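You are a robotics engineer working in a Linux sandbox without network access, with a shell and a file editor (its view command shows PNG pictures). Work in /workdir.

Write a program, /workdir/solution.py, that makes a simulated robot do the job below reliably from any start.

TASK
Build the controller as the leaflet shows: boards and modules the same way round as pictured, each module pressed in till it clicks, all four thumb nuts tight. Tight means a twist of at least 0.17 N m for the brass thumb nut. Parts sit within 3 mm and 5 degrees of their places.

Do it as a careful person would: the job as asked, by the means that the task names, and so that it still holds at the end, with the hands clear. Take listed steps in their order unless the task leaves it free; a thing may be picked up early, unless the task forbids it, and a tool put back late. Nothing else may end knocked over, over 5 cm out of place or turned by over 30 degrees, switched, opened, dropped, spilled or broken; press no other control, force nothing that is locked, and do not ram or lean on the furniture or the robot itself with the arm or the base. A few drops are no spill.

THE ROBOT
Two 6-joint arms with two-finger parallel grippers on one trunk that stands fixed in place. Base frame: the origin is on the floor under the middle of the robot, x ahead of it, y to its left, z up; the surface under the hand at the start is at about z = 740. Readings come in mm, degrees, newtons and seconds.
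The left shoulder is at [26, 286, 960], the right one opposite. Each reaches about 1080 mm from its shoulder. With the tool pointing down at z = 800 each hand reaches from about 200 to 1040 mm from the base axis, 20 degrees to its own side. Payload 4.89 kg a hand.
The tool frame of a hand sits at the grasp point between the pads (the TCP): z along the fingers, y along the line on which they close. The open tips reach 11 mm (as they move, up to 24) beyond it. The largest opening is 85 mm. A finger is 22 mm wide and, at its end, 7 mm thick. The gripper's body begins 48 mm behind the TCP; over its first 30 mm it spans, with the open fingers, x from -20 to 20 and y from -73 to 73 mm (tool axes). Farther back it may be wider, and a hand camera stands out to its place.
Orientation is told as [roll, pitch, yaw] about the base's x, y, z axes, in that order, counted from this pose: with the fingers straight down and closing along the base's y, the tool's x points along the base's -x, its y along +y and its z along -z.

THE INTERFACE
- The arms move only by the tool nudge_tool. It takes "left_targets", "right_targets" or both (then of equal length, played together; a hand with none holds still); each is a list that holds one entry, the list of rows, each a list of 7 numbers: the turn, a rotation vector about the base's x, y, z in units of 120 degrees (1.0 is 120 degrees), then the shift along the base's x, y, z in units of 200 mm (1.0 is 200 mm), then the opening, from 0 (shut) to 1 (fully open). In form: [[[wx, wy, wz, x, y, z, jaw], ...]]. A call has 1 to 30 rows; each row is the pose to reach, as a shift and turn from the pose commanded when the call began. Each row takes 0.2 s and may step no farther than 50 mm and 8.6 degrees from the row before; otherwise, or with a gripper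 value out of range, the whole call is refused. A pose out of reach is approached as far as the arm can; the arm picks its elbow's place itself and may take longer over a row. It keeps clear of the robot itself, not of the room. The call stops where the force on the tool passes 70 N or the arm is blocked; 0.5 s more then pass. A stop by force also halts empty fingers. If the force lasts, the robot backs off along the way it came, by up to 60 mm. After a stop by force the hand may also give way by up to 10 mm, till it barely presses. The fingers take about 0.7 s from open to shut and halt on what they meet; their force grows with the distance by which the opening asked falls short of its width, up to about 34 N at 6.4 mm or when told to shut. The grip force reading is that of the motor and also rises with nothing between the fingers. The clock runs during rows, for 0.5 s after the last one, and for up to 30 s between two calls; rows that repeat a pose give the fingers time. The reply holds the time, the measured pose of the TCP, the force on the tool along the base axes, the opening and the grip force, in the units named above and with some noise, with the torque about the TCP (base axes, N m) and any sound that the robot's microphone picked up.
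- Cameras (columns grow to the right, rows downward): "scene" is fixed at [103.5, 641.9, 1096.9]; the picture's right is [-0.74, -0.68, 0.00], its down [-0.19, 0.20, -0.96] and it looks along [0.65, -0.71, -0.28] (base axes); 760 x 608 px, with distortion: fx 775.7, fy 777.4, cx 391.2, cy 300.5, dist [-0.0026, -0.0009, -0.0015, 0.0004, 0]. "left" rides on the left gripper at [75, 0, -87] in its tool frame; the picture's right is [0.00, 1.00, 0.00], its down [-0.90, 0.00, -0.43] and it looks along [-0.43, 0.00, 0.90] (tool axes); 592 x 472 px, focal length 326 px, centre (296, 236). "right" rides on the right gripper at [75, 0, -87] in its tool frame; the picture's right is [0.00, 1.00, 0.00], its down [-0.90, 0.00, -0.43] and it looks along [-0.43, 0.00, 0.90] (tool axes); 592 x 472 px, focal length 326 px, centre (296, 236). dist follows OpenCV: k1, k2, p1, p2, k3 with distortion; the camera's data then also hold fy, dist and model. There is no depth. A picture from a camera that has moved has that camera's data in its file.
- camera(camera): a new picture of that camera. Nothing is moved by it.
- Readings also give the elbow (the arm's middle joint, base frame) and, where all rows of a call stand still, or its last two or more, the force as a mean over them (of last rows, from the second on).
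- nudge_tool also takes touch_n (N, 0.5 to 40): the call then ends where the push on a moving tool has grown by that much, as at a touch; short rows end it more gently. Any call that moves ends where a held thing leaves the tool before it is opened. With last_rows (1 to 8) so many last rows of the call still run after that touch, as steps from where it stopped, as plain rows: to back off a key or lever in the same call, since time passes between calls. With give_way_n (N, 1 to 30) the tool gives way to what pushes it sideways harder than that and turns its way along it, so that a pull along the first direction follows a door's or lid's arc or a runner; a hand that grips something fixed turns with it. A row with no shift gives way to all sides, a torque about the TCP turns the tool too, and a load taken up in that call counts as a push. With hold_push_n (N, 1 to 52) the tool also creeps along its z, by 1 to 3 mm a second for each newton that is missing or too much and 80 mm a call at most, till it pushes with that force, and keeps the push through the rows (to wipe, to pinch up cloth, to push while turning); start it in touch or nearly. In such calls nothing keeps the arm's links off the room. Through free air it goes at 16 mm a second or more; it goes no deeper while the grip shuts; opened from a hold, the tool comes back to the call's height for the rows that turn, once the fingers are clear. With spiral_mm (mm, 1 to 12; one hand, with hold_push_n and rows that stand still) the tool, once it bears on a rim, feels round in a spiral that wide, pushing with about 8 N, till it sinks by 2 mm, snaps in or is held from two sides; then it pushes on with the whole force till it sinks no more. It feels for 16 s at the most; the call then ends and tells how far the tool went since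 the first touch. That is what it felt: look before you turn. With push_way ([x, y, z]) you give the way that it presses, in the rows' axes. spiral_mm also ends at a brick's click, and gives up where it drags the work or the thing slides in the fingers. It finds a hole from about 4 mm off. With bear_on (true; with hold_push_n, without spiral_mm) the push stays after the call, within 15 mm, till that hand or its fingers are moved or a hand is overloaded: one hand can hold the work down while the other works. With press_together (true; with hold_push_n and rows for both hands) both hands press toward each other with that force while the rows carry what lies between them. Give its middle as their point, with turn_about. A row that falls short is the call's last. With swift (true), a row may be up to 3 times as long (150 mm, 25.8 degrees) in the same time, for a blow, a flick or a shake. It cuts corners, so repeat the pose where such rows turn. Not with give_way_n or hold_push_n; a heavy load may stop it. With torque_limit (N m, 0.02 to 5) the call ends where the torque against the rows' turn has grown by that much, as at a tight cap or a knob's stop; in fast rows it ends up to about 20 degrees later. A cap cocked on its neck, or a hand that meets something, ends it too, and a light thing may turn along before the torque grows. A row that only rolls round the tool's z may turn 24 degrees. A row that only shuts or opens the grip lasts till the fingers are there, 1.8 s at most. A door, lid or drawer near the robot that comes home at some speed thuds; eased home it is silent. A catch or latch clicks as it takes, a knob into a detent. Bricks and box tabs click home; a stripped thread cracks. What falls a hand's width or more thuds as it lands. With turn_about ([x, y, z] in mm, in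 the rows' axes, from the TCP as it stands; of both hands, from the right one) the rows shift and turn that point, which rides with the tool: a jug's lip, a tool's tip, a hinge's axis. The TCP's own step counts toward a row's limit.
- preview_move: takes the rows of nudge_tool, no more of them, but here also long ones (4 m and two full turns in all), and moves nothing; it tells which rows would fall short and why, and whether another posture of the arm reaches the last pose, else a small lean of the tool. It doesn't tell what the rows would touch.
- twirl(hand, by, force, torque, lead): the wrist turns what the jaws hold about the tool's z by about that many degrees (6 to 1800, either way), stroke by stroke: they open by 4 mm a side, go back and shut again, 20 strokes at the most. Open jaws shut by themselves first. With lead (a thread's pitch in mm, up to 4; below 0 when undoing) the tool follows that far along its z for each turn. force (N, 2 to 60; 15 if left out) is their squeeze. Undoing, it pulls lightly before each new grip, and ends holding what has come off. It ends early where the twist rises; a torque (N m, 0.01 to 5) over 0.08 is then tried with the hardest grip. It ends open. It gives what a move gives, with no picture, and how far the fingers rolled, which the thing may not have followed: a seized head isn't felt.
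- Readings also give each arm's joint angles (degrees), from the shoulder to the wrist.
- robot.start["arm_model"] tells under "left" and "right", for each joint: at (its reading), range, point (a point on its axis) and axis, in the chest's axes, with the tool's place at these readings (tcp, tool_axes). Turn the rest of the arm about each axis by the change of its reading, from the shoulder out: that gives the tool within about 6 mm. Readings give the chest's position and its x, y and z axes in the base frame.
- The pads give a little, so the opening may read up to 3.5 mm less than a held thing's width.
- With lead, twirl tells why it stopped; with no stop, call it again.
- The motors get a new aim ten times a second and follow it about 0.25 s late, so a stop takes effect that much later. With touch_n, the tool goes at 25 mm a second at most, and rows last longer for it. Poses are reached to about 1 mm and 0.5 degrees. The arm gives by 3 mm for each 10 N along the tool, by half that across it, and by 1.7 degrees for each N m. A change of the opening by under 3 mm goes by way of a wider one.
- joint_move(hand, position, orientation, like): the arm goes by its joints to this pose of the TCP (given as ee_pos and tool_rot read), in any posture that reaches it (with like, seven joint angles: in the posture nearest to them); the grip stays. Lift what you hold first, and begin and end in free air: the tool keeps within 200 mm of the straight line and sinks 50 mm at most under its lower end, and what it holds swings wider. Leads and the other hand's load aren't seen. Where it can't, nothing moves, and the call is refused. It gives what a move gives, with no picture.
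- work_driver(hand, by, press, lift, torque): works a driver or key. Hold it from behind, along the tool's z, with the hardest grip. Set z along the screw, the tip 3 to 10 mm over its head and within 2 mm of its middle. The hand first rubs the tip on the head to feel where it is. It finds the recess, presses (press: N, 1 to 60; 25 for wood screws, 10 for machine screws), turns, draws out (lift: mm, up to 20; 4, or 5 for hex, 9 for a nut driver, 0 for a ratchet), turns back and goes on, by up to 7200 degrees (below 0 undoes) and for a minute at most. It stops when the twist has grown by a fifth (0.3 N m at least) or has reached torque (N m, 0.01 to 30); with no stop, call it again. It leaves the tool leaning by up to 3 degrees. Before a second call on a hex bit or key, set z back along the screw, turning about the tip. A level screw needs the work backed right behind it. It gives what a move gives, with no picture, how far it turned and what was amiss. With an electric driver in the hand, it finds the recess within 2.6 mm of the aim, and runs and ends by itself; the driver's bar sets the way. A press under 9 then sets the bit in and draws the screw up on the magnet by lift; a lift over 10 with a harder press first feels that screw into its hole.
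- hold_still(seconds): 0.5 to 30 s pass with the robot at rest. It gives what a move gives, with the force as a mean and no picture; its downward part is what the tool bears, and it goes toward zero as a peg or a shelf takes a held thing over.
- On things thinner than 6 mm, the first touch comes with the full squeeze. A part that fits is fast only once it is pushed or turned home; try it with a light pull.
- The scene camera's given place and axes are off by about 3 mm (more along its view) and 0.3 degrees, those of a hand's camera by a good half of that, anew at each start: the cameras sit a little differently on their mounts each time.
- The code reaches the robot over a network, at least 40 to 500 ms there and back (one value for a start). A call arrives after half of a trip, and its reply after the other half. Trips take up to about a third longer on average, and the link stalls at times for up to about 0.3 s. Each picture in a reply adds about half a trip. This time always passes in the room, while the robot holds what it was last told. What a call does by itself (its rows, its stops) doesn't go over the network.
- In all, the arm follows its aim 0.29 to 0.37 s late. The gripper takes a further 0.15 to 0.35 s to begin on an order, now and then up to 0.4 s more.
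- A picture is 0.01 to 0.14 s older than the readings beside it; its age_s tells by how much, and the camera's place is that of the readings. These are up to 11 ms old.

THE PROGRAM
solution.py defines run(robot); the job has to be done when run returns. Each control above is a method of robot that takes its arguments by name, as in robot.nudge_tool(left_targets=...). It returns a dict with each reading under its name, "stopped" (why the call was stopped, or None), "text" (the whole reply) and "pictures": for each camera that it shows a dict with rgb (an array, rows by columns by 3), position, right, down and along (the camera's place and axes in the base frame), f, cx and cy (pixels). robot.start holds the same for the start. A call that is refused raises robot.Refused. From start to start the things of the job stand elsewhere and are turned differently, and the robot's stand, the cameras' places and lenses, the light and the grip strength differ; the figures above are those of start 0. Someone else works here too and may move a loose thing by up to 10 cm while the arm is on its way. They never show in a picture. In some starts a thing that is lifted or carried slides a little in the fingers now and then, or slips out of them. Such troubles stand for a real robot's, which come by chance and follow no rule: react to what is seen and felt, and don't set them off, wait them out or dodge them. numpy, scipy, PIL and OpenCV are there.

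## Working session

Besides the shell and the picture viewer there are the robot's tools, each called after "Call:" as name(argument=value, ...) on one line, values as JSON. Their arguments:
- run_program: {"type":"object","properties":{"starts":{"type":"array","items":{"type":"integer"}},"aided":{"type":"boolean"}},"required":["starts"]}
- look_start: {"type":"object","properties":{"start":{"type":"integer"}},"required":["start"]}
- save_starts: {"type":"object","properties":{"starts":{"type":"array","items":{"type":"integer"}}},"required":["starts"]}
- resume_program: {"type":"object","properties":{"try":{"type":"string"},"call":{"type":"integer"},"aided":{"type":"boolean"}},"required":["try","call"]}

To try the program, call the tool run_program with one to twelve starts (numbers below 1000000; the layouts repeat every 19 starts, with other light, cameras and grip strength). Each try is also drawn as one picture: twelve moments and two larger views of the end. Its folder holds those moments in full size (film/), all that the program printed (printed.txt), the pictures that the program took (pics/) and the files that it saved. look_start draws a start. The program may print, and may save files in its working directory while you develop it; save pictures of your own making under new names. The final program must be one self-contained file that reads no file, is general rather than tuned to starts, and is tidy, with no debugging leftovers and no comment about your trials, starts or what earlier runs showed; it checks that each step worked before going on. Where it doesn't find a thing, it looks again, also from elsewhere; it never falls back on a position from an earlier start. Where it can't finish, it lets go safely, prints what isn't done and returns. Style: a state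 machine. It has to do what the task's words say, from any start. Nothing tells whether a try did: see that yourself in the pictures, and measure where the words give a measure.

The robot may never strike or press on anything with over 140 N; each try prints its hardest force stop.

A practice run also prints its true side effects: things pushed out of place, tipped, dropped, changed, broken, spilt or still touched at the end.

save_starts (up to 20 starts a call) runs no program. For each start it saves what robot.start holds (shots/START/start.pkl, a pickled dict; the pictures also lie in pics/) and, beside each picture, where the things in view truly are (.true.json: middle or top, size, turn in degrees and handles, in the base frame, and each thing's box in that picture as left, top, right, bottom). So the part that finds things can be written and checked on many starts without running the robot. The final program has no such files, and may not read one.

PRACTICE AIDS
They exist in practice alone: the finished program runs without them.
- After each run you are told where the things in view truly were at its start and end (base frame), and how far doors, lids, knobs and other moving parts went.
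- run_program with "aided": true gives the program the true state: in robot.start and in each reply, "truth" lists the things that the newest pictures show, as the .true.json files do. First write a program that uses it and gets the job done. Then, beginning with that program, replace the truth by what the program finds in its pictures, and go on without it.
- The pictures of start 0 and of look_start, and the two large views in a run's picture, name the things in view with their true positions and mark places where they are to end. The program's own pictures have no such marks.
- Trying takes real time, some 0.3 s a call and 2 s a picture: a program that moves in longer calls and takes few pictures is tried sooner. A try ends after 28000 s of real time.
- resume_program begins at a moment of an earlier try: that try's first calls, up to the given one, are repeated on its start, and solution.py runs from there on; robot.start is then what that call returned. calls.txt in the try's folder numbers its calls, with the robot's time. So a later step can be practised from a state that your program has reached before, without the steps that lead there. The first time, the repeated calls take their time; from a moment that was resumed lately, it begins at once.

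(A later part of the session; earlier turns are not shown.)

Call:
run_program(starts=[1,2,3,5,6,7,10,12,13,15,16,18], aided=true)

```text
start 1: the program ran to its end; ended at 131 s after 101 calls; force stops 0; side effects: none; picture: runs/008_start1/film.png
truly, at the start (base frame, mm): controller base middle [600.0, 37.0, 775.0], turned -19.0 degrees; power board middle [489.0, 283.0, 765.0], turned -45.0 degrees; logic board middle [714.0, 277.0, 765.0], turned -93.0 degrees; long red spacer middle [632.0, -132.0, 767.0], turned -6.0 degrees; long red spacer middle [525.0, -347.0, 763.0], turned -156.0 degrees; long red spacer middle [847.0, -196.0, 763.0], turned -163.0 degrees; long red spacer middle [686.0, -272.0, 767.0], turned 63.0 degrees; motor driver module middle [526.0, -151.0, 753.0], turned 160.0 degrees; motor driver module middle [862.0, -242.0, 753.0], turned -38.0 degrees; plug-in relay middle [843.0, -345.0, 758.0], turned -16.0 degrees; blade fuse middle [669.0, -103.0, 758.0], turned -143.0 degrees; processor module middle [741.0, 92.0, 750.0], turned 167.0 degrees; radio module middle [507.0, -88.0, 750.0], turned -60.0 degrees; terminal plug middle [624.0, -349.0, 752.0], turned 160.0 degrees; terminal plug middle [770.0, -188.0, 756.0], turned 144.0 degrees; brass thumb nut middle [568.0, -355.0, 746.0], turned 155.0 degrees
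truly, at the end (base frame, mm): controller base middle [600.0, 37.0, 775.0], turned -19.0 degrees; power board middle [489.0, 283.0, 765.0], turned -45.0 degrees; logic board middle [714.0, 277.0, 765.0], turned -93.0 degrees; long red spacer middle [632.0, -132.0, 767.0], turned -6.0 degrees; long red spacer middle [847.0, -196.0, 763.0], turned -163.0 degrees; long red spacer middle [686.0, -272.0, 767.0], turned 63.0 degrees; motor driver module middle [526.0, -151.0, 753.0], turned 160.0 degrees; motor driver module middle [862.0, -242.0, 753.0], turned -38.0 degrees; plug-in relay middle [843.0, -345.0, 758.0], turned -16.0 degrees; blade fuse middle [669.0, -103.0, 758.0], turned -143.0 degrees; processor module middle [741.0, 92.0, 750.0], turned 167.0 degrees; radio module middle [507.0, -88.0, 750.0], turned -60.0 degrees; terminal plug middle [624.0, -349.0, 752.0], turned 160.0 degrees; terminal plug middle [770.0, -188.0, 756.0], turned 144.0 degrees; brass thumb nut middle [568.0, -355.0, 746.0], turned 155.0 degrees; brass thumb nut middle [577.0, -115.0, 750.0], turned -21.0 degrees
real 1797949399.3326852 173.55925989151 50

start 2: the program ran to its end; ended at 137 s after 101 calls; force stops 0; side effects: none; picture: runs/008_start2/film.png
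truly, at the start (base frame, mm): controller base middle [698.0, 39.0, 775.0], turned -132.0 degrees; power board middle [553.0, 312.0, 768.0], turned -58.0 degrees; logic board middle [750.0, 273.0, 765.0], turned -88.0 degrees; long red spacer middle [546.0, -130.0, 763.0], turned -130.0 degrees; long red spacer middle [863.0, -282.0, 763.0], turned 176.0 degrees; long red spacer middle [610.0, -414.0, 763.0], turned 146.0 degrees; long red spacer middle [737.0, -171.0, 767.0], turned -168.0 degrees; motor driver module middle [737.0, -224.0, 757.0], turned 61.0 degrees; motor driver module middle [474.0, -194.0, 753.0], turned -88.0 degrees; plug-in relay middle [546.0, -31.0, 758.0], turned -88.0 degrees; blade fuse middle [658.0, -94.0, 758.0], turned -179.0 degrees; processor module middle [577.0, -284.0, 754.0], turned -57.0 degrees; radio module middle [504.0, -83.0, 750.0], turned 109.0 degrees; terminal plug middle [679.0, -131.0, 756.0], turned 94.0 degrees; terminal plug middle [594.0, -231.0, 756.0], turned -135.0 degrees; brass thumb nut middle [493.0, -7.0, 746.0], turned 82.0 degrees
truly, at the end (base frame, mm): controller base middle [698.0, 39.0, 775.0], turned -132.0 degrees; power board middle [553.0, 312.0, 768.0], turned -58.0 degrees; logic board middle [750.0, 273.0, 765.0], turned -88.0 degrees; long red spacer middle [546.0, -130.0, 763.0], turned -130.0 degrees; long red spacer middle [863.0, -282.0, 763.0], turned 176.0 degrees; long red spacer middle [610.0, -414.0, 763.0], turned 146.0 degrees; long red spacer middle [737.0, -171.0, 767.0], turned -168.0 degrees; motor driver module middle [737.0, -224.0, 757.0], turned 61.0 degrees; motor driver module middle [474.0, -194.0, 753.0], turned -88.0 degrees; plug-in relay middle [546.0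, -31.0, 758.0], turned -88.0 degrees; blade fuse middle [658.0, -94.0, 758.0], turned -179.0 degrees; processor module middle [577.0, -284.0, 754.0], turned -57.0 degrees; radio module middle [504.0, -83.0, 750.0], turned 109.0 degrees; terminal plug middle [594.0, -231.0, 756.0], turned -135.0 degrees; brass thumb nut middle [493.0, -7.0, 746.0], turned 82.0 degrees; brass thumb nut middle [644.0, -367.0, 746.0], turned -59.0 degrees
real 1797949322.6580684 197.8009717464447 50

start 3: the program ran to its end; ended at 132 s after 101 calls; force stops 0; side effects: none; picture: runs/008_start3/film.png
truly, at the start (base frame, mm): controller base middle [618.0, -10.0, 775.0], turned -90.0 degrees; power board middle [517.0, 305.0, 770.0], turned -106.0 degrees; logic board middle [682.0, 236.0, 765.0], turned -98.0 degrees; long red spacer middle [515.0, 57.0, 763.0], turned -38.0 degrees; long red spacer middle [580.0, -370.0, 763.0], turned -121.0 degrees; long red spacer middle [757.0, -74.0, 763.0], turned 43.0 degrees; long red spacer middle [398.0, -365.0, 763.0], turned -173.0 degrees; motor driver module middle [827.0, -341.0, 753.0], turned 96.0 degrees; motor driver module middle [681.0, -273.0, 757.0], turned -120.0 degrees; plug-in relay middle [345.0, -216.0, 758.0], turned -49.0 degrees; blade fuse middle [735.0, 50.0, 754.0], turned 81.0 degrees; processor module middle [628.0, -424.0, 750.0], turned 40.0 degrees; radio module middle [715.0, -356.0, 754.0], turned -44.0 degrees; terminal plug middle [797.0, -394.0, 752.0], turned -176.0 degrees; terminal plug middle [428.0, -308.0, 752.0], turned -136.0 degrees; brass thumb nut middle [518.0, -84.0, 746.0], turned 54.0 degrees
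truly, at the end (base frame, mm): controller base middle [618.0, -10.0, 775.0], turned -90.0 degrees; power board middle [517.0, 305.0, 770.0], turned -106.0 degrees; logic board middle [682.0, 236.0, 765.0], turned -98.0 degrees; long red spacer middle [515.0, 57.0, 763.0], turned -38.0 degrees; long red spacer middle [580.0, -370.0, 763.0], turned -121.0 degrees; long red spacer middle [757.0, -74.0, 763.0], turned 43.0 degrees; long red spacer middle [398.0, -365.0, 763.0], turned -173.0 degrees; motor driver module middle [827.0, -341.0, 753.0], turned 96.0 degrees; motor driver module middle [681.0, -273.0, 757.0], turned -120.0 degrees; plug-in relay middle [345.0, -216.0, 758.0], turned -49.0 degrees; blade fuse middle [735.0, 50.0, 754.0], turned 81.0 degrees; processor module middle [628.0, -424.0, 750.0], turned 40.0 degrees; radio module middle [715.0, -356.0, 754.0], turned -44.0 degrees; terminal plug middle [797.0, -394.0, 752.0], turned -176.0 degrees; terminal plug middle [428.0, -308.0, 752.0], turned -136.0 degrees; brass thumb nut middle [518.0, -84.0, 746.0], turned 54.0 degrees
real 1797949400.0292218 170.47075486183167 50

start 5: the program ran to its end; ended at 109 s after 97 calls; force stops 0; side effects: none; picture: runs/008_start5/film.png
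truly, at the start (base frame, mm): controller base middle [768.0, 40.0, 775.0], turned -90.0 degrees; power board middle [649.0, 274.0, 768.0], turned -127.0 degrees; logic board middle [817.0, 330.0, 764.0], turned -83.0 degrees; long red spacer middle [625.0, -197.0, 746.0], turned -95.0 degrees; long red spacer middle [735.0, -332.0, 763.0], turned -70.0 degrees; long red spacer middle [920.0, -27.0, 763.0], turned -10.0 degrees; long red spacer middle [758.0, -270.0, 767.0], turned 69.0 degrees; motor driver module middle [652.0, -26.0, 753.0], turned -165.0 degrees; motor driver module middle [888.0, 65.0, 753.0], turned -67.0 degrees; plug-in relay middle [857.0, -222.0, 762.0], turned 41.0 degrees; blade fuse middle [611.0, 85.0, 754.0], turned 4.0 degrees; processor module middle [527.0, -120.0, 750.0], turned 93.0 degrees; radio module middle [889.0, -121.0, 754.0], turned 177.0 degrees; terminal plug middle [781.0, -183.0, 756.0], turned 180.0 degrees; terminal plug middle [901.0, 10.0, 752.0], turned -131.0 degrees; brass thumb nut middle [564.0, -26.0, 746.0], turned 150.0 degrees
truly, at the end (base frame, mm): controller base middle [768.0, 40.0, 775.0], turned -90.0 degrees; power board middle [649.0, 274.0, 768.0], turned -127.0 degrees; logic board middle [817.0, 330.0, 764.0], turned -83.0 degrees; long red spacer middle [625.0, -197.0, 746.0], turned -95.0 degrees; long red spacer middle [735.0, -332.0, 763.0], turned -70.0 degrees; long red spacer middle [920.0, -27.0, 763.0], turned -10.0 degrees; long red spacer middle [758.0, -270.0, 767.0], turned 69.0 degrees; motor driver module middle [652.0, -26.0, 753.0], turned -165.0 degrees; motor driver module middle [888.0, 65.0, 753.0], turned -67.0 degrees; plug-in relay middle [857.0, -222.0, 762.0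], turned 41.0 degrees; blade fuse middle [611.0, 85.0, 754.0], turned 4.0 degrees; processor module middle [527.0, -120.0, 750.0], turned 93.0 degrees; radio module middle [889.0, -121.0, 754.0], turned 177.0 degrees; terminal plug middle [781.0, -183.0, 756.0], turned 180.0 degrees; terminal plug middle [901.0, 10.0, 752.0], turned -131.0 degrees; brass thumb nut middle [564.0, -26.0, 746.0], turned 150.0 degrees
real 1797949360.4358444 166.20089745521545 48

start 6: the program ran to its end; ended at 142 s after 101 calls; force stops 0; side effects: none; picture: runs/008_start6/film.png
truly, at the start (base frame, mm): controller base middle [543.0, 84.0, 775.0], turned -178.0 degrees; power board middle [575.0, 292.0, 765.0], turned -156.0 degrees; logic board middle [778.0, 138.0, 759.0], turned -115.0 degrees; long red spacer middle [907.0, -239.0, 763.0], turned -117.0 degrees; long red spacer middle [857.0, -319.0, 763.0], turned -163.0 degrees; long red spacer middle [943.0, -288.0, 763.0], turned 152.0 degrees; long red spacer middle [673.0, 58.0, 763.0], turned -53.0 degrees; motor driver module middle [626.0, -119.0, 757.0], turned -127.0 degrees; motor driver module middle [657.0, -228.0, 757.0], turned -122.0 degrees; plug-in relay middle [939.0, -196.0, 758.0], turned 116.0 degrees; blade fuse middle [509.0, -259.0, 754.0], turned 34.0 degrees; processor module middle [533.0, -302.0, 750.0], turned -84.0 degrees; radio module middle [699.0, -64.0, 750.0], turned -88.0 degrees; terminal plug middle [603.0, -22.0, 752.0], turned 178.0 degrees; terminal plug middle [726.0, -195.0, 756.0], turned -54.0 degrees; brass thumb nut middle [806.0, -45.0, 746.0], turned 34.0 degrees
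truly, at the end (base frame, mm): controller base middle [543.0, 84.0, 775.0], turned -178.0 degrees; power board middle [575.0, 292.0, 765.0], turned -156.0 degrees; logic board middle [778.0, 138.0, 759.0], turned -115.0 degrees; long red spacer middle [907.0, -239.0, 763.0], turned -117.0 degrees; long red spacer middle [857.0, -319.0, 763.0], turned -163.0 degrees; long red spacer middle [943.0, -288.0, 763.0], turned 152.0 degrees; long red spacer middle [673.0, 58.0, 763.0], turned -53.0 degrees; motor driver module middle [626.0, -119.0, 757.0], turned -127.0 degrees; motor driver module middle [657.0, -228.0, 757.0], turned -122.0 degrees; plug-in relay middle [939.0, -196.0, 758.0], turned 116.0 degrees; blade fuse middle [509.0, -259.0, 754.0], turned 34.0 degrees; processor module middle [533.0, -302.0, 750.0], turned -84.0 degrees; radio module middle [699.0, -64.0, 750.0], turned -88.0 degrees; terminal plug middle [603.0, -22.0, 752.0], turned 178.0 degrees; terminal plug middle [726.0, -195.0, 756.0], turned -54.0 degrees; brass thumb nut middle [806.0, -45.0, 746.0], turned 34.0 degrees
real 1797949360.8462176 190.72575640678406 50

start 7: the program ran to its end; ended at 125 s after 97 calls; force stops 0; side effects: none; picture: runs/008_start7/film.png
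truly, at the start (base frame, mm): controller base middle [771.0, 30.0, 775.0], turned -94.0 degrees; power board middle [598.0, 361.0, 767.0], turned 38.0 degrees; logic board middle [810.0, 381.0, 763.0], turned 83.0 degrees; long red spacer middle [644.0, -221.0, 763.0], turned 136.0 degrees; long red spacer middle [877.0, -52.0, 763.0], turned -60.0 degrees; long red spacer middle [943.0, -197.0, 763.0], turned 86.0 degrees; long red spacer middle [731.0, -407.0, 763.0], turned 159.0 degrees; motor driver module middle [788.0, -105.0, 757.0], turned -158.0 degrees; motor driver module middle [709.0, -115.0, 757.0], turned 142.0 degrees; plug-in relay middle [1010.0, -257.0, 758.0], turned 161.0 degrees; blade fuse middle [610.0, 138.0, 754.0], turned -104.0 degrees; processor module middle [960.0, -341.0, 750.0], turned 130.0 degrees; radio module middle [616.0, 23.0, 750.0], turned -84.0 degrees; terminal plug middle [810.0, -408.0, 752.0], turned -94.0 degrees; terminal plug middle [880.0, 113.0, 752.0], turned -3.0 degrees; brass thumb nut middle [668.0, 8.0, 746.0], turned 156.0 degrees
truly, at the end (base frame, mm): controller base middle [771.0, 30.0, 775.0], turned -94.0 degrees; power board middle [598.0, 361.0, 767.0], turned 38.0 degrees; logic board middle [810.0, 381.0, 763.0], turned 83.0 degrees; long red spacer middle [877.0, -52.0, 763.0], turned -60.0 degrees; long red spacer middle [943.0, -197.0, 763.0], turned 86.0 degrees; long red spacer middle [731.0, -407.0, 763.0], turned 159.0 degrees; motor driver module middle [788.0, -105.0, 757.0], turned -158.0 degrees; motor driver module middle [709.0, -115.0, 757.0], turned 142.0 degrees; plug-in relay middle [1010.0, -257.0, 758.0], turned 161.0 degrees; blade fuse middle [610.0, 138.0, 754.0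], turned -104.0 degrees; processor module middle [960.0, -341.0, 750.0], turned 130.0 degrees; radio module middle [616.0, 23.0, 750.0], turned -84.0 degrees; terminal plug middle [810.0, -408.0, 752.0], turned -94.0 degrees; terminal plug middle [880.0, 113.0, 752.0], turned -3.0 degrees; brass thumb nut middle [587.0, -324.0, 746.0], turned -145.0 degrees; brass thumb nut middle [829.0, -215.0, 751.0], turned -116.0 degrees
real 1797949360.985542 173.65001773834229 48

start 10: the program ran to its end; ended at 120 s after 101 calls; force stops 0; side effects: none; picture: runs/008_start10/film.png
truly, at the start (base frame, mm): controller base middle [668.0, 40.0, 775.0], turned -90.0 degrees; power board middle [546.0, 338.0, 769.0], turned 25.0 degrees; logic board middle [720.0, 289.0, 765.0], turned -100.0 degrees; long red spacer middle [803.0, 33.0, 763.0], turned 128.0 degrees; long red spacer middle [504.0, -1.0, 763.0], turned -77.0 degrees; long red spacer middle [871.0, -252.0, 763.0], turned -3.0 degrees; long red spacer middle [493.0, -287.0, 763.0], turned 124.0 degrees; motor driver module middle [450.0, -224.0, 753.0], turned 107.0 degrees; motor driver module middle [602.0, -348.0, 753.0], turned 1.0 degrees; plug-in relay middle [598.0, -207.0, 762.0], turned 52.0 degrees; blade fuse middle [692.0, -111.0, 758.0], turned -91.0 degrees; processor module middle [613.0, -90.0, 754.0], turned 74.0 degrees; radio module middle [533.0, -362.0, 750.0], turned 172.0 degrees; terminal plug middle [470.0, -149.0, 752.0], turned 61.0 degrees; terminal plug middle [667.0, -340.0, 752.0], turned -101.0 degrees; brass thumb nut middle [545.0, -1.0, 746.0], turned 47.0 degrees
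truly, at the end (base frame, mm): controller base middle [668.0, 40.0, 775.0], turned -90.0 degrees; power board middle [546.0, 338.0, 769.0], turned 25.0 degrees; logic board middle [720.0, 289.0, 765.0], turned -100.0 degrees; long red spacer middle [803.0, 33.0, 763.0], turned 128.0 degrees; long red spacer middle [504.0, -1.0, 763.0], turned -77.0 degrees; long red spacer middle [871.0, -252.0, 763.0], turned -3.0 degrees; long red spacer middle [493.0, -287.0, 763.0], turned 124.0 degrees; motor driver module middle [450.0, -224.0, 753.0], turned 107.0 degrees; motor driver module middle [602.0, -348.0, 753.0], turned 1.0 degrees; plug-in relay middle [598.0, -207.0, 762.0], turned 52.0 degrees; blade fuse middle [692.0, -111.0, 758.0], turned -91.0 degrees; processor module middle [613.0, -90.0, 754.0], turned 74.0 degrees; radio module middle [533.0, -362.0, 750.0], turned 172.0 degrees; terminal plug middle [470.0, -149.0, 752.0], turned 61.0 degrees; terminal plug middle [667.0, -340.0, 752.0], turned -101.0 degrees; brass thumb nut middle [545.0, -1.0, 746.0], turned 47.0 degrees
real 1797949400.7131827 168.9073829650879 50

start 12: the program ran to its end; ended at 129 s after 101 calls; force stops 0; side effects: none; picture: runs/008_start12/film.png
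truly, at the start (base frame, mm): controller base middle [607.0, -17.0, 775.0], turned -100.0 degrees; power board middle [554.0, 287.0, 770.0], turned -95.0 degrees; logic board middle [700.0, 294.0, 765.0], turned -94.0 degrees; long red spacer middle [719.0, 22.0, 763.0], turned 98.0 degrees; long red spacer middle [499.0, -118.0, 763.0], turned 1.0 degrees; long red spacer middle [576.0, -350.0, 767.0], turned 116.0 degrees; long red spacer middle [832.0, -238.0, 763.0], turned 118.0 degrees; motor driver module middle [860.0, -393.0, 753.0], turned -159.0 degrees; motor driver module middle [515.0, -202.0, 757.0], turned 87.0 degrees; plug-in relay middle [496.0, -72.0, 758.0], turned 169.0 degrees; blade fuse middle [495.0, -397.0, 754.0], turned -14.0 degrees; processor module middle [408.0, -199.0, 750.0], turned 112.0 degrees; radio module middle [737.0, -114.0, 750.0], turned 48.0 degrees; terminal plug middle [569.0, -421.0, 752.0], turned -93.0 degrees; terminal plug middle [747.0, -46.0, 752.0], turned -8.0 degrees; brass thumb nut middle [495.0, 65.0, 746.0], turned 61.0 degrees
truly, at the end (base frame, mm): controller base middle [607.0, -17.0, 775.0], turned -100.0 degrees; power board middle [554.0, 287.0, 770.0], turned -95.0 degrees; logic board middle [700.0, 294.0, 765.0], turned -94.0 degrees; long red spacer middle [719.0, 22.0, 763.0], turned 98.0 degrees; long red spacer middle [499.0, -118.0, 763.0], turned 1.0 degrees; long red spacer middle [832.0, -238.0, 763.0], turned 118.0 degrees; motor driver module middle [860.0, -393.0, 753.0], turned -159.0 degrees; motor driver module middle [515.0, -202.0, 757.0], turned 87.0 degrees; plug-in relay middle [496.0, -72.0, 758.0], turned 169.0 degrees; processor module middle [408.0, -199.0,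 750.0], turned 112.0 degrees; radio module middle [737.0, -114.0, 750.0], turned 48.0 degrees; terminal plug middle [569.0, -421.0, 752.0], turned -93.0 degrees; terminal plug middle [747.0, -46.0, 752.0], turned -8.0 degrees; brass thumb nut middle [495.0, 65.0, 746.0], turned 61.0 degrees; brass thumb nut middle [609.0, -414.0, 746.0], turned -51.0 degrees; brass thumb nut middle [390.0, -247.0, 746.0], turned 76.0 degrees
real 1797949401.1887157 169.79829740524292 50

start 13: the program ran to its end; ended at 123 s after 99 calls; force stops 0; side effects: none; picture: runs/008_start13/film.png
truly, at the start (base frame, mm): controller base middle [711.0, 58.0, 775.0], turned -11.0 degrees; power board middle [546.0, 305.0, 768.0], turned 146.0 degrees; logic board middle [748.0, 289.0, 765.0], turned -86.0 degrees; long red spacer middle [906.0, -257.0, 763.0], turned 159.0 degrees; long red spacer middle [791.0, -377.0, 763.0], turned -63.0 degrees; long red spacer middle [865.0, -212.0, 763.0], turned -61.0 degrees; long red spacer middle [742.0, -373.0, 763.0], turned -38.0 degrees; motor driver module middle [608.0, -172.0, 757.0], turned -33.0 degrees; motor driver module middle [675.0, -273.0, 757.0], turned -25.0 degrees; plug-in relay middle [615.0, -330.0, 758.0], turned -65.0 degrees; blade fuse middle [510.0, 100.0, 754.0], turned 58.0 degrees; processor module middle [758.0, -190.0, 754.0], turned 93.0 degrees; radio module middle [503.0, -159.0, 750.0], turned -137.0 degrees; terminal plug middle [441.0, -14.0, 752.0], turned 107.0 degrees; terminal plug middle [756.0, -231.0, 756.0], turned -114.0 degrees; brass thumb nut middle [728.0, -329.0, 746.0], turned 7.0 degrees
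truly, at the end (base frame, mm): controller base middle [711.0, 58.0, 775.0], turned -11.0 degrees; power board middle [546.0, 305.0, 768.0], turned 146.0 degrees; logic board middle [748.0, 289.0, 765.0], turned -86.0 degrees; long red spacer middle [906.0, -257.0, 763.0], turned 159.0 degrees; long red spacer middle [791.0, -377.0, 763.0], turned -63.0 degrees; long red spacer middle [865.0, -212.0, 763.0], turned -61.0 degrees; long red spacer middle [742.0, -373.0, 763.0], turned -38.0 degrees; motor driver module middle [608.0, -172.0, 757.0], turned -33.0 degrees; motor driver module middle [675.0, -273.0, 757.0], turned -25.0 degrees; plug-in relay middle [615.0, -330.0, 758.0], turned -65.0 degrees; blade fuse middle [510.0, 100.0, 754.0], turned 58.0 degrees; processor module middle [758.0, -190.0, 754.0], turned 93.0 degrees; radio module middle [503.0, -159.0, 750.0], turned -137.0 degrees; terminal plug middle [441.0, -14.0, 752.0], turned 107.0 degrees; terminal plug middle [756.0, -231.0, 756.0], turned -114.0 degrees; brass thumb nut middle [728.0, -329.0, 746.0], turned 7.0 degrees
real 1797949322.654194 175.8239393234253 49

start 15: the program ran to its end; ended at 138 s after 99 calls; force stops 0; side effects: none; picture: runs/008_start15/film.png
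truly, at the start (base frame, mm): controller base middle [719.0, 62.0, 775.0], turned 22.0 degrees; power board middle [602.0, 324.0, 770.0], turned 73.0 degrees; logic board middle [778.0, 295.0, 765.0], turned -104.0 degrees; long red spacer middle [924.0, -257.0, 763.0], turned -130.0 degrees; long red spacer middle [552.0, -283.0, 763.0], turned 77.0 degrees; long red spacer middle [563.0, 63.0, 763.0], turned 165.0 degrees; long red spacer middle [741.0, -118.0, 767.0], turned -2.0 degrees; motor driver module middle [886.0, -351.0, 753.0], turned 110.0 degrees; motor driver module middle [815.0, -103.0, 757.0], turned 174.0 degrees; plug-in relay middle [600.0, -378.0, 758.0], turned -84.0 degrees; blade fuse middle [460.0, -309.0, 754.0], turned 141.0 degrees; processor module middle [698.0, -69.0, 750.0], turned -70.0 degrees; radio module middle [492.0, -202.0, 750.0], turned -174.0 degrees; terminal plug middle [776.0, -153.0, 756.0], turned 124.0 degrees; terminal plug middle [532.0, -363.0, 752.0], turned -38.0 degrees; brass thumb nut middle [495.0, 134.0, 746.0], turned 22.0 degrees
truly, at the end (base frame, mm): controller base middle [719.0, 62.0, 775.0], turned 22.0 degrees; power board middle [602.0, 324.0, 770.0], turned 73.0 degrees; logic board middle [778.0, 295.0, 765.0], turned -104.0 degrees; long red spacer middle [924.0, -257.0, 763.0], turned -130.0 degrees; long red spacer middle [552.0, -283.0, 763.0], turned 77.0 degrees; long red spacer middle [563.0, 63.0, 763.0], turned 165.0 degrees; long red spacer middle [741.0, -118.0, 767.0], turned -2.0 degrees; motor driver module middle [886.0, -351.0, 753.0], turned 110.0 degrees; motor driver module middle [815.0, -103.0, 757.0], turned 174.0 degrees; plug-in relay middle [600.0, -378.0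, 758.0], turned -84.0 degrees; blade fuse middle [460.0, -309.0, 754.0], turned 141.0 degrees; processor module middle [698.0, -69.0, 750.0], turned -70.0 degrees; radio module middle [492.0, -202.0, 750.0], turned -174.0 degrees; terminal plug middle [776.0, -153.0, 756.0], turned 124.0 degrees; terminal plug middle [532.0, -363.0, 752.0], turned -38.0 degrees; brass thumb nut middle [495.0, 134.0, 746.0], turned 22.0 degrees
real 1797949322.8413079 190.70049023628235 49

start 16: the program ran to its end; ended at 164 s after 99 calls; force stops 0; side effects: none; picture: runs/008_start16/film.png
truly, at the start (base frame, mm): controller base middle [708.0, 62.0, 775.0], turned 6.0 degrees; power board middle [542.0, 362.0, 768.0], turned 79.0 degrees; logic board middle [684.0, 365.0, 765.0], turned 95.0 degrees; long red spacer middle [444.0, -194.0, 763.0], turned -134.0 degrees; long red spacer middle [960.0, -207.0, 763.0], turned -12.0 degrees; long red spacer middle [862.0, -183.0, 763.0], turned 61.0 degrees; long red spacer middle [543.0, -312.0, 763.0], turned 73.0 degrees; motor driver module middle [438.0, -34.0, 753.0], turned 109.0 degrees; motor driver module middle [621.0, -363.0, 753.0], turned 121.0 degrees; plug-in relay middle [613.0, -261.0, 762.0], turned 165.0 degrees; blade fuse middle [528.0, 2.0, 754.0], turned -97.0 degrees; processor module middle [595.0, -66.0, 752.0], turned -169.0 degrees; radio module middle [828.0, -367.0, 750.0], turned 20.0 degrees; terminal plug middle [750.0, -252.0, 756.0], turned -84.0 degrees; terminal plug middle [551.0, 107.0, 752.0], turned 51.0 degrees; brass thumb nut middle [436.0, -291.0, 746.0], turned -176.0 degrees
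truly, at the end (base frame, mm): controller base middle [708.0, 62.0, 775.0], turned 6.0 degrees; power board middle [542.0, 362.0, 768.0], turned 79.0 degrees; logic board middle [684.0, 365.0, 765.0], turned 95.0 degrees; long red spacer middle [960.0, -207.0, 763.0], turned -12.0 degrees; long red spacer middle [862.0, -183.0, 763.0], turned 61.0 degrees; long red spacer middle [543.0, -312.0, 763.0], turned 73.0 degrees; motor driver module middle [438.0, -34.0, 753.0], turned 109.0 degrees; motor driver module middle [621.0, -363.0, 753.0], turned 121.0 degrees; plug-in relay middle [613.0, -261.0, 762.0], turned 165.0 degrees; blade fuse middle [528.0, 2.0, 754.0], turned -97.0 degrees; processor module middle [595.0, -66.0, 752.0], turned -169.0 degrees; radio module middle [828.0, -367.0, 750.0], turned 20.0 degrees; terminal plug middle [750.0, -252.0, 756.0], turned -84.0 degrees; terminal plug middle [551.0, 107.0, 752.0], turned 51.0 degrees; brass thumb nut middle [699.0, -357.0, 746.0], turned -156.0 degrees; brass thumb nut middle [563.0, -258.0, 751.0], turned -26.0 degrees
real 1797949322.6614652 206.65548586845398 49

start 18: the program ran to its end; ended at 149 s after 101 calls; force stops 0; side effects: none; picture: runs/008_start18/film.png
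truly, at the start (base frame, mm): controller base middle [706.0, -3.0, 775.0], turned -95.0 degrees; power board middle [617.0, 308.0, 770.0], turned 138.0 degrees; logic board middle [778.0, 259.0, 765.0], turned -92.0 degrees; long red spacer middle [817.0, -352.0, 767.0], turned 139.0 degrees; long red spacer middle [534.0, -63.0, 763.0], turned -166.0 degrees; long red spacer middle [514.0, 1.0, 763.0], turned 148.0 degrees; long red spacer middle [847.0, -2.0, 763.0], turned -73.0 degrees; motor driver module middle [922.0, -309.0, 753.0], turned -65.0 degrees; motor driver module middle [900.0, -383.0, 753.0], turned 84.0 degrees; plug-in relay middle [655.0, -437.0, 758.0], turned 178.0 degrees; blade fuse middle [598.0, -23.0, 754.0], turned 164.0 degrees; processor module middle [637.0, -315.0, 754.0], turned -156.0 degrees; radio module middle [785.0, -314.0, 754.0], turned 75.0 degrees; terminal plug middle [684.0, -179.0, 756.0], turned 83.0 degrees; terminal plug middle [596.0, 51.0, 752.0], turned 31.0 degrees; brass thumb nut middle [758.0, -424.0, 746.0], turned 171.0 degrees
truly, at the end (base frame, mm): controller base middle [706.0, -3.0, 775.0], turned -95.0 degrees; power board middle [617.0, 308.0, 770.0], turned 138.0 degrees; logic board middle [778.0, 259.0, 765.0], turned -92.0 degrees; long red spacer middle [817.0, -352.0, 767.0], turned 139.0 degrees; long red spacer middle [534.0, -63.0, 763.0], turned -166.0 degrees; long red spacer middle [514.0, 1.0, 763.0], turned 148.0 degrees; long red spacer middle [847.0, -2.0, 763.0], turned -73.0 degrees; motor driver module middle [922.0, -309.0, 753.0], turned -65.0 degrees; motor driver module middle [900.0, -383.0, 753.0], turned 84.0 degrees; plug-in relay middle [655.0, -437.0, 758.0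], turned 178.0 degrees; blade fuse middle [598.0, -23.0, 754.0], turned 164.0 degrees; processor module middle [637.0, -315.0, 754.0], turned -156.0 degrees; radio module middle [785.0, -314.0, 754.0], turned 75.0 degrees; terminal plug middle [684.0, -179.0, 756.0], turned 83.0 degrees; terminal plug middle [596.0, 51.0, 752.0], turned 31.0 degrees; brass thumb nut middle [758.0, -424.0, 746.0], turned 171.0 degrees
real 1797949360.4246197 192.5190567970276 50
```

```bash
cd /workdir; grep -H "" runs/008*/printed.txt | cut -c1-200 | head -40; df -h . | tail -1
```

```text
runs/008_start1/printed.txt:real 1797949399.3326852 173.55925989151 50
runs/008_start10/printed.txt:real 1797949400.7131827 168.9073829650879 50
runs/008_start12/printed.txt:real 1797949401.1887157 169.79829740524292 50
runs/008_start13/printed.txt:real 1797949322.654194 175.8239393234253 49
runs/008_start15/printed.txt:real 1797949322.8413079 190.70049023628235 49
runs/008_start16/printed.txt:real 1797949322.6614652 206.65548586845398 49
runs/008_start18/printed.txt:real 1797949360.4246197 192.5190567970276 50
runs/008_start2/printed.txt:real 1797949322.6580684 197.8009717464447 50
runs/008_start3/printed.txt:real 1797949400.0292218 170.47075486183167 50
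runs/008_start5/printed.txt:real 1797949360.4358444 166.20089745521545 48
runs/008_start6/printed.txt:real 1797949360.8462176 190.72575640678406 50
runs/008_start7/printed.txt:real 1797949360.985542 173.65001773834229 48
/dev/vda        252G  2.7G   79G   4% /
```

```bash
cd /workdir && ls && wc -l src/* dev/* && cat src/10_geometry.py
```

```text
dev
pics
runs
shots
solution.py
src
start0
tr.py
v
  154 src/10_geometry.py
   68 src/20_kit.py
  147 src/40_arm.py
   35 dev/ba.py
  408 dev/collect1.py
   26 dev/geo.py
   78 dev/shapefit.py
   56 dev/xlib.py
  972 total
import itertools

import cv2
import numpy as np
from scipy.spatial.transform import Rotation

# ---------------------------------------------------------------------------
# Geometry. Lengths are in mm, angles in degrees, poses are 4 x 4 matrices.
# ---------------------------------------------------------------------------

X, Y, Z = np.eye(3)


def unit(v):
    return v / np.maximum(np.linalg.norm(v, axis=-1, keepdims=True), 1e-9)


def wrap(angle, period=360.0):
    return (angle + period / 2) % period - period / 2


def turn(axis, degrees):
    return Rotation.from_rotvec(np.radians(degrees) * np.asarray(axis, float)).as_matrix()


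def turn_vector(matrix):
    return np.degrees(Rotation.from_matrix(matrix).as_rotvec())


def turn_onto(a, b):
    """The shortest turn that takes direction a to direction b."""
    axis = np.cross(a, b)
    angle = np.degrees(np.arctan2(np.linalg.norm(axis), a @ b))
    return turn(unit(axis) if np.linalg.norm(axis) > 1e-9 else X, angle)


def pose(position=(0, 0, 0), axes=np.eye(3)):
    result = np.eye(4)
    result[:3, :3], result[:3, 3] = axes, position
    return result


def inverse(frame):
    return pose(-frame[:3, :3].T @ frame[:3, 3], frame[:3, :3].T)


def apply(frame, points):
    return np.asarray(points, float) @ frame[:3, :3].T + frame[:3, 3]


def shifted(frame, shift):
    return pose(frame[:3, 3] + shift, frame[:3, :3])


def at_height(frame, z):
    return shifted(frame, Z * (z - frame[2, 3]))


def turned_about(frame, point, rotation):
    return pose(point + rotation @ (frame[:3, 3] - point), rotation @ frame[:3, :3])


def heading(frame):
    return np.degrees(np.arctan2(frame[1, 0], frame[0, 0]))


def tilt(frame):
    return np.degrees(np.arccos(np.clip(frame[2, 2], -1, 1)))


def gap(a, b):
    """The distance and the angle between two poses."""
    return (np.linalg.norm(a[:3, 3] - b[:3, 3]),
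            np.linalg.norm(turn_vector(a[:3, :3] @ b[:3, :3].T)))


class Prism:
    """A convex outline drawn up along z, of one paint."""

    def __init__(self, paint, outline, low, high):
        self.paint, self.outline, self.low, self.high = paint, np.array(outline, float), low, high
        self.corners = np.array([[*xy, z] for z in (low, high) for xy in self.outline])


def box(paint, width, depth, low, high, x=0.0, y=0.0):
    corners = np.array([[-1, -1], [1, -1], [1, 1], [-1, 1]]) * [width / 2, depth / 2]
    return Prism(paint, corners + [x, y], low, high)


def rod(paint, diameter, low, high, x=0.0, y=0.0, sides=16):
    angles = np.arange(sides) * 2 * np.pi / sides
    return Prism(paint, np.c_[np.cos(angles), np.sin(angles)] * diameter / 2 + [x, y], low, high)


class Shape:
    """A rigid body made of prisms. It can be hit by rays and tells which edges an eye sees."""

    def __init__(self, *prisms, spacing=1.5):
        self.prisms = prisms
        self.corners = np.vstack([prism.corners for prism in prisms])
        self.middle = (self.corners.min(0) + self.corners.max(0)) / 2
        self.size = np.ptp(self.corners, axis=0)
        normals, offsets, paints, samples, self.first = [], [], [], [], []
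        for prism in prisms:
            sides, face = len(prism.outline), len(normals)
            foot, top = prism.corners[:sides], prism.corners[sides:]
            walls = unit(np.cross(np.roll(foot, -1, 0) - foot, Z))
            self.first.append(face)
            normals += [*walls, -Z, Z]
            offsets += [*(walls * foot).sum(1), -prism.low, prism.high]
            paints += [PAINTS.index(prism.paint)] * (sides + 2)
            for i in range(sides):
                j = (i + 1) % sides
                edges = [(top[i], top[j], sides + 1, False)]
                if prism.high - prism.low > 0.5:
                    edges += [(foot[i], foot[j], sides, False), (foot[j], top[j], j, sides > 6)]
                for a, b, other, smooth in edges:
                    count = max(1, int(np.linalg.norm(b - a) / spacing))
                    samples += [(a + (b - a) * (k + 0.5) / count, unit(b - a),
                                 (face + i, face + other), smooth) for k in range(count)]
        self.normals, self.offsets = np.array(normals), np.array(offsets)
        self.paints = np.array(paints + [-1])
        self.points, self.ways, self.faces, self.smooth = map(np.array, zip(*samples))

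    def cast(self, eye, rays):
        """For each ray, the multiple of it at which the body is met, and the face (-1: none)."""
        depth, face = np.full(len(rays), np.inf), np.full(len(rays), -1)
        lengths = (rays * rays).sum(1)
        for prism, a, b in zip(self.prisms, self.first, self.first[1:] + [None]):
            middle = prism.corners.mean(0) - eye
            radius = np.linalg.norm(prism.corners - eye - middle, axis=1).max()
            near = np.flatnonzero(middle @ middle - (rays @ middle) ** 2 / lengths < radius ** 2)
            slope = rays[near] @ self.normals[a:b].T + 1e-12
            crossing = (self.offsets[a:b] - self.normals[a:b] @ eye) / slope
            entries = np.where(slope < 0, crossing, -np.inf)
            entry = entries.max(1)
            met = (entry < np.where(slope > 0, crossing, np.inf).min(1)) & (entry > 0) & (entry < depth[near])
            depth[near[met]], face[near[met]] = entry[met], a + entries[met].argmax(1)
        return depth, face

    def edges(self, eye):
        """Indices of the edge points seen from the eye, and the paints on their two sides."""
        facing = (self.normals @ eye > self.offsets)[self.faces]
        index = np.flatnonzero(np.where(self.smooth, facing[:, 0] != facing[:, 1], facing.any(1)))
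        rays = self.points[index] - eye
        length = np.linalg.norm(rays, axis=1, keepdims=True)
        aside = unit(np.cross(rays, self.ways[index])) * length * 0.004
        depth, face = (v.reshape(3, -1) for v in self.cast(eye, np.vstack([rays, rays - aside, rays + aside])))
        paints = self.paints[face[1:]].T
        flat = (self.normals[face[1]] * self.normals[face[2]]).sum(1) > 0.9
        seen = ((1 - depth[0]) * length[:, 0] < 0.3) & ~(flat & (paints[:, 0] == paints[:, 1]))
        return index[seen], paints[seen]
```

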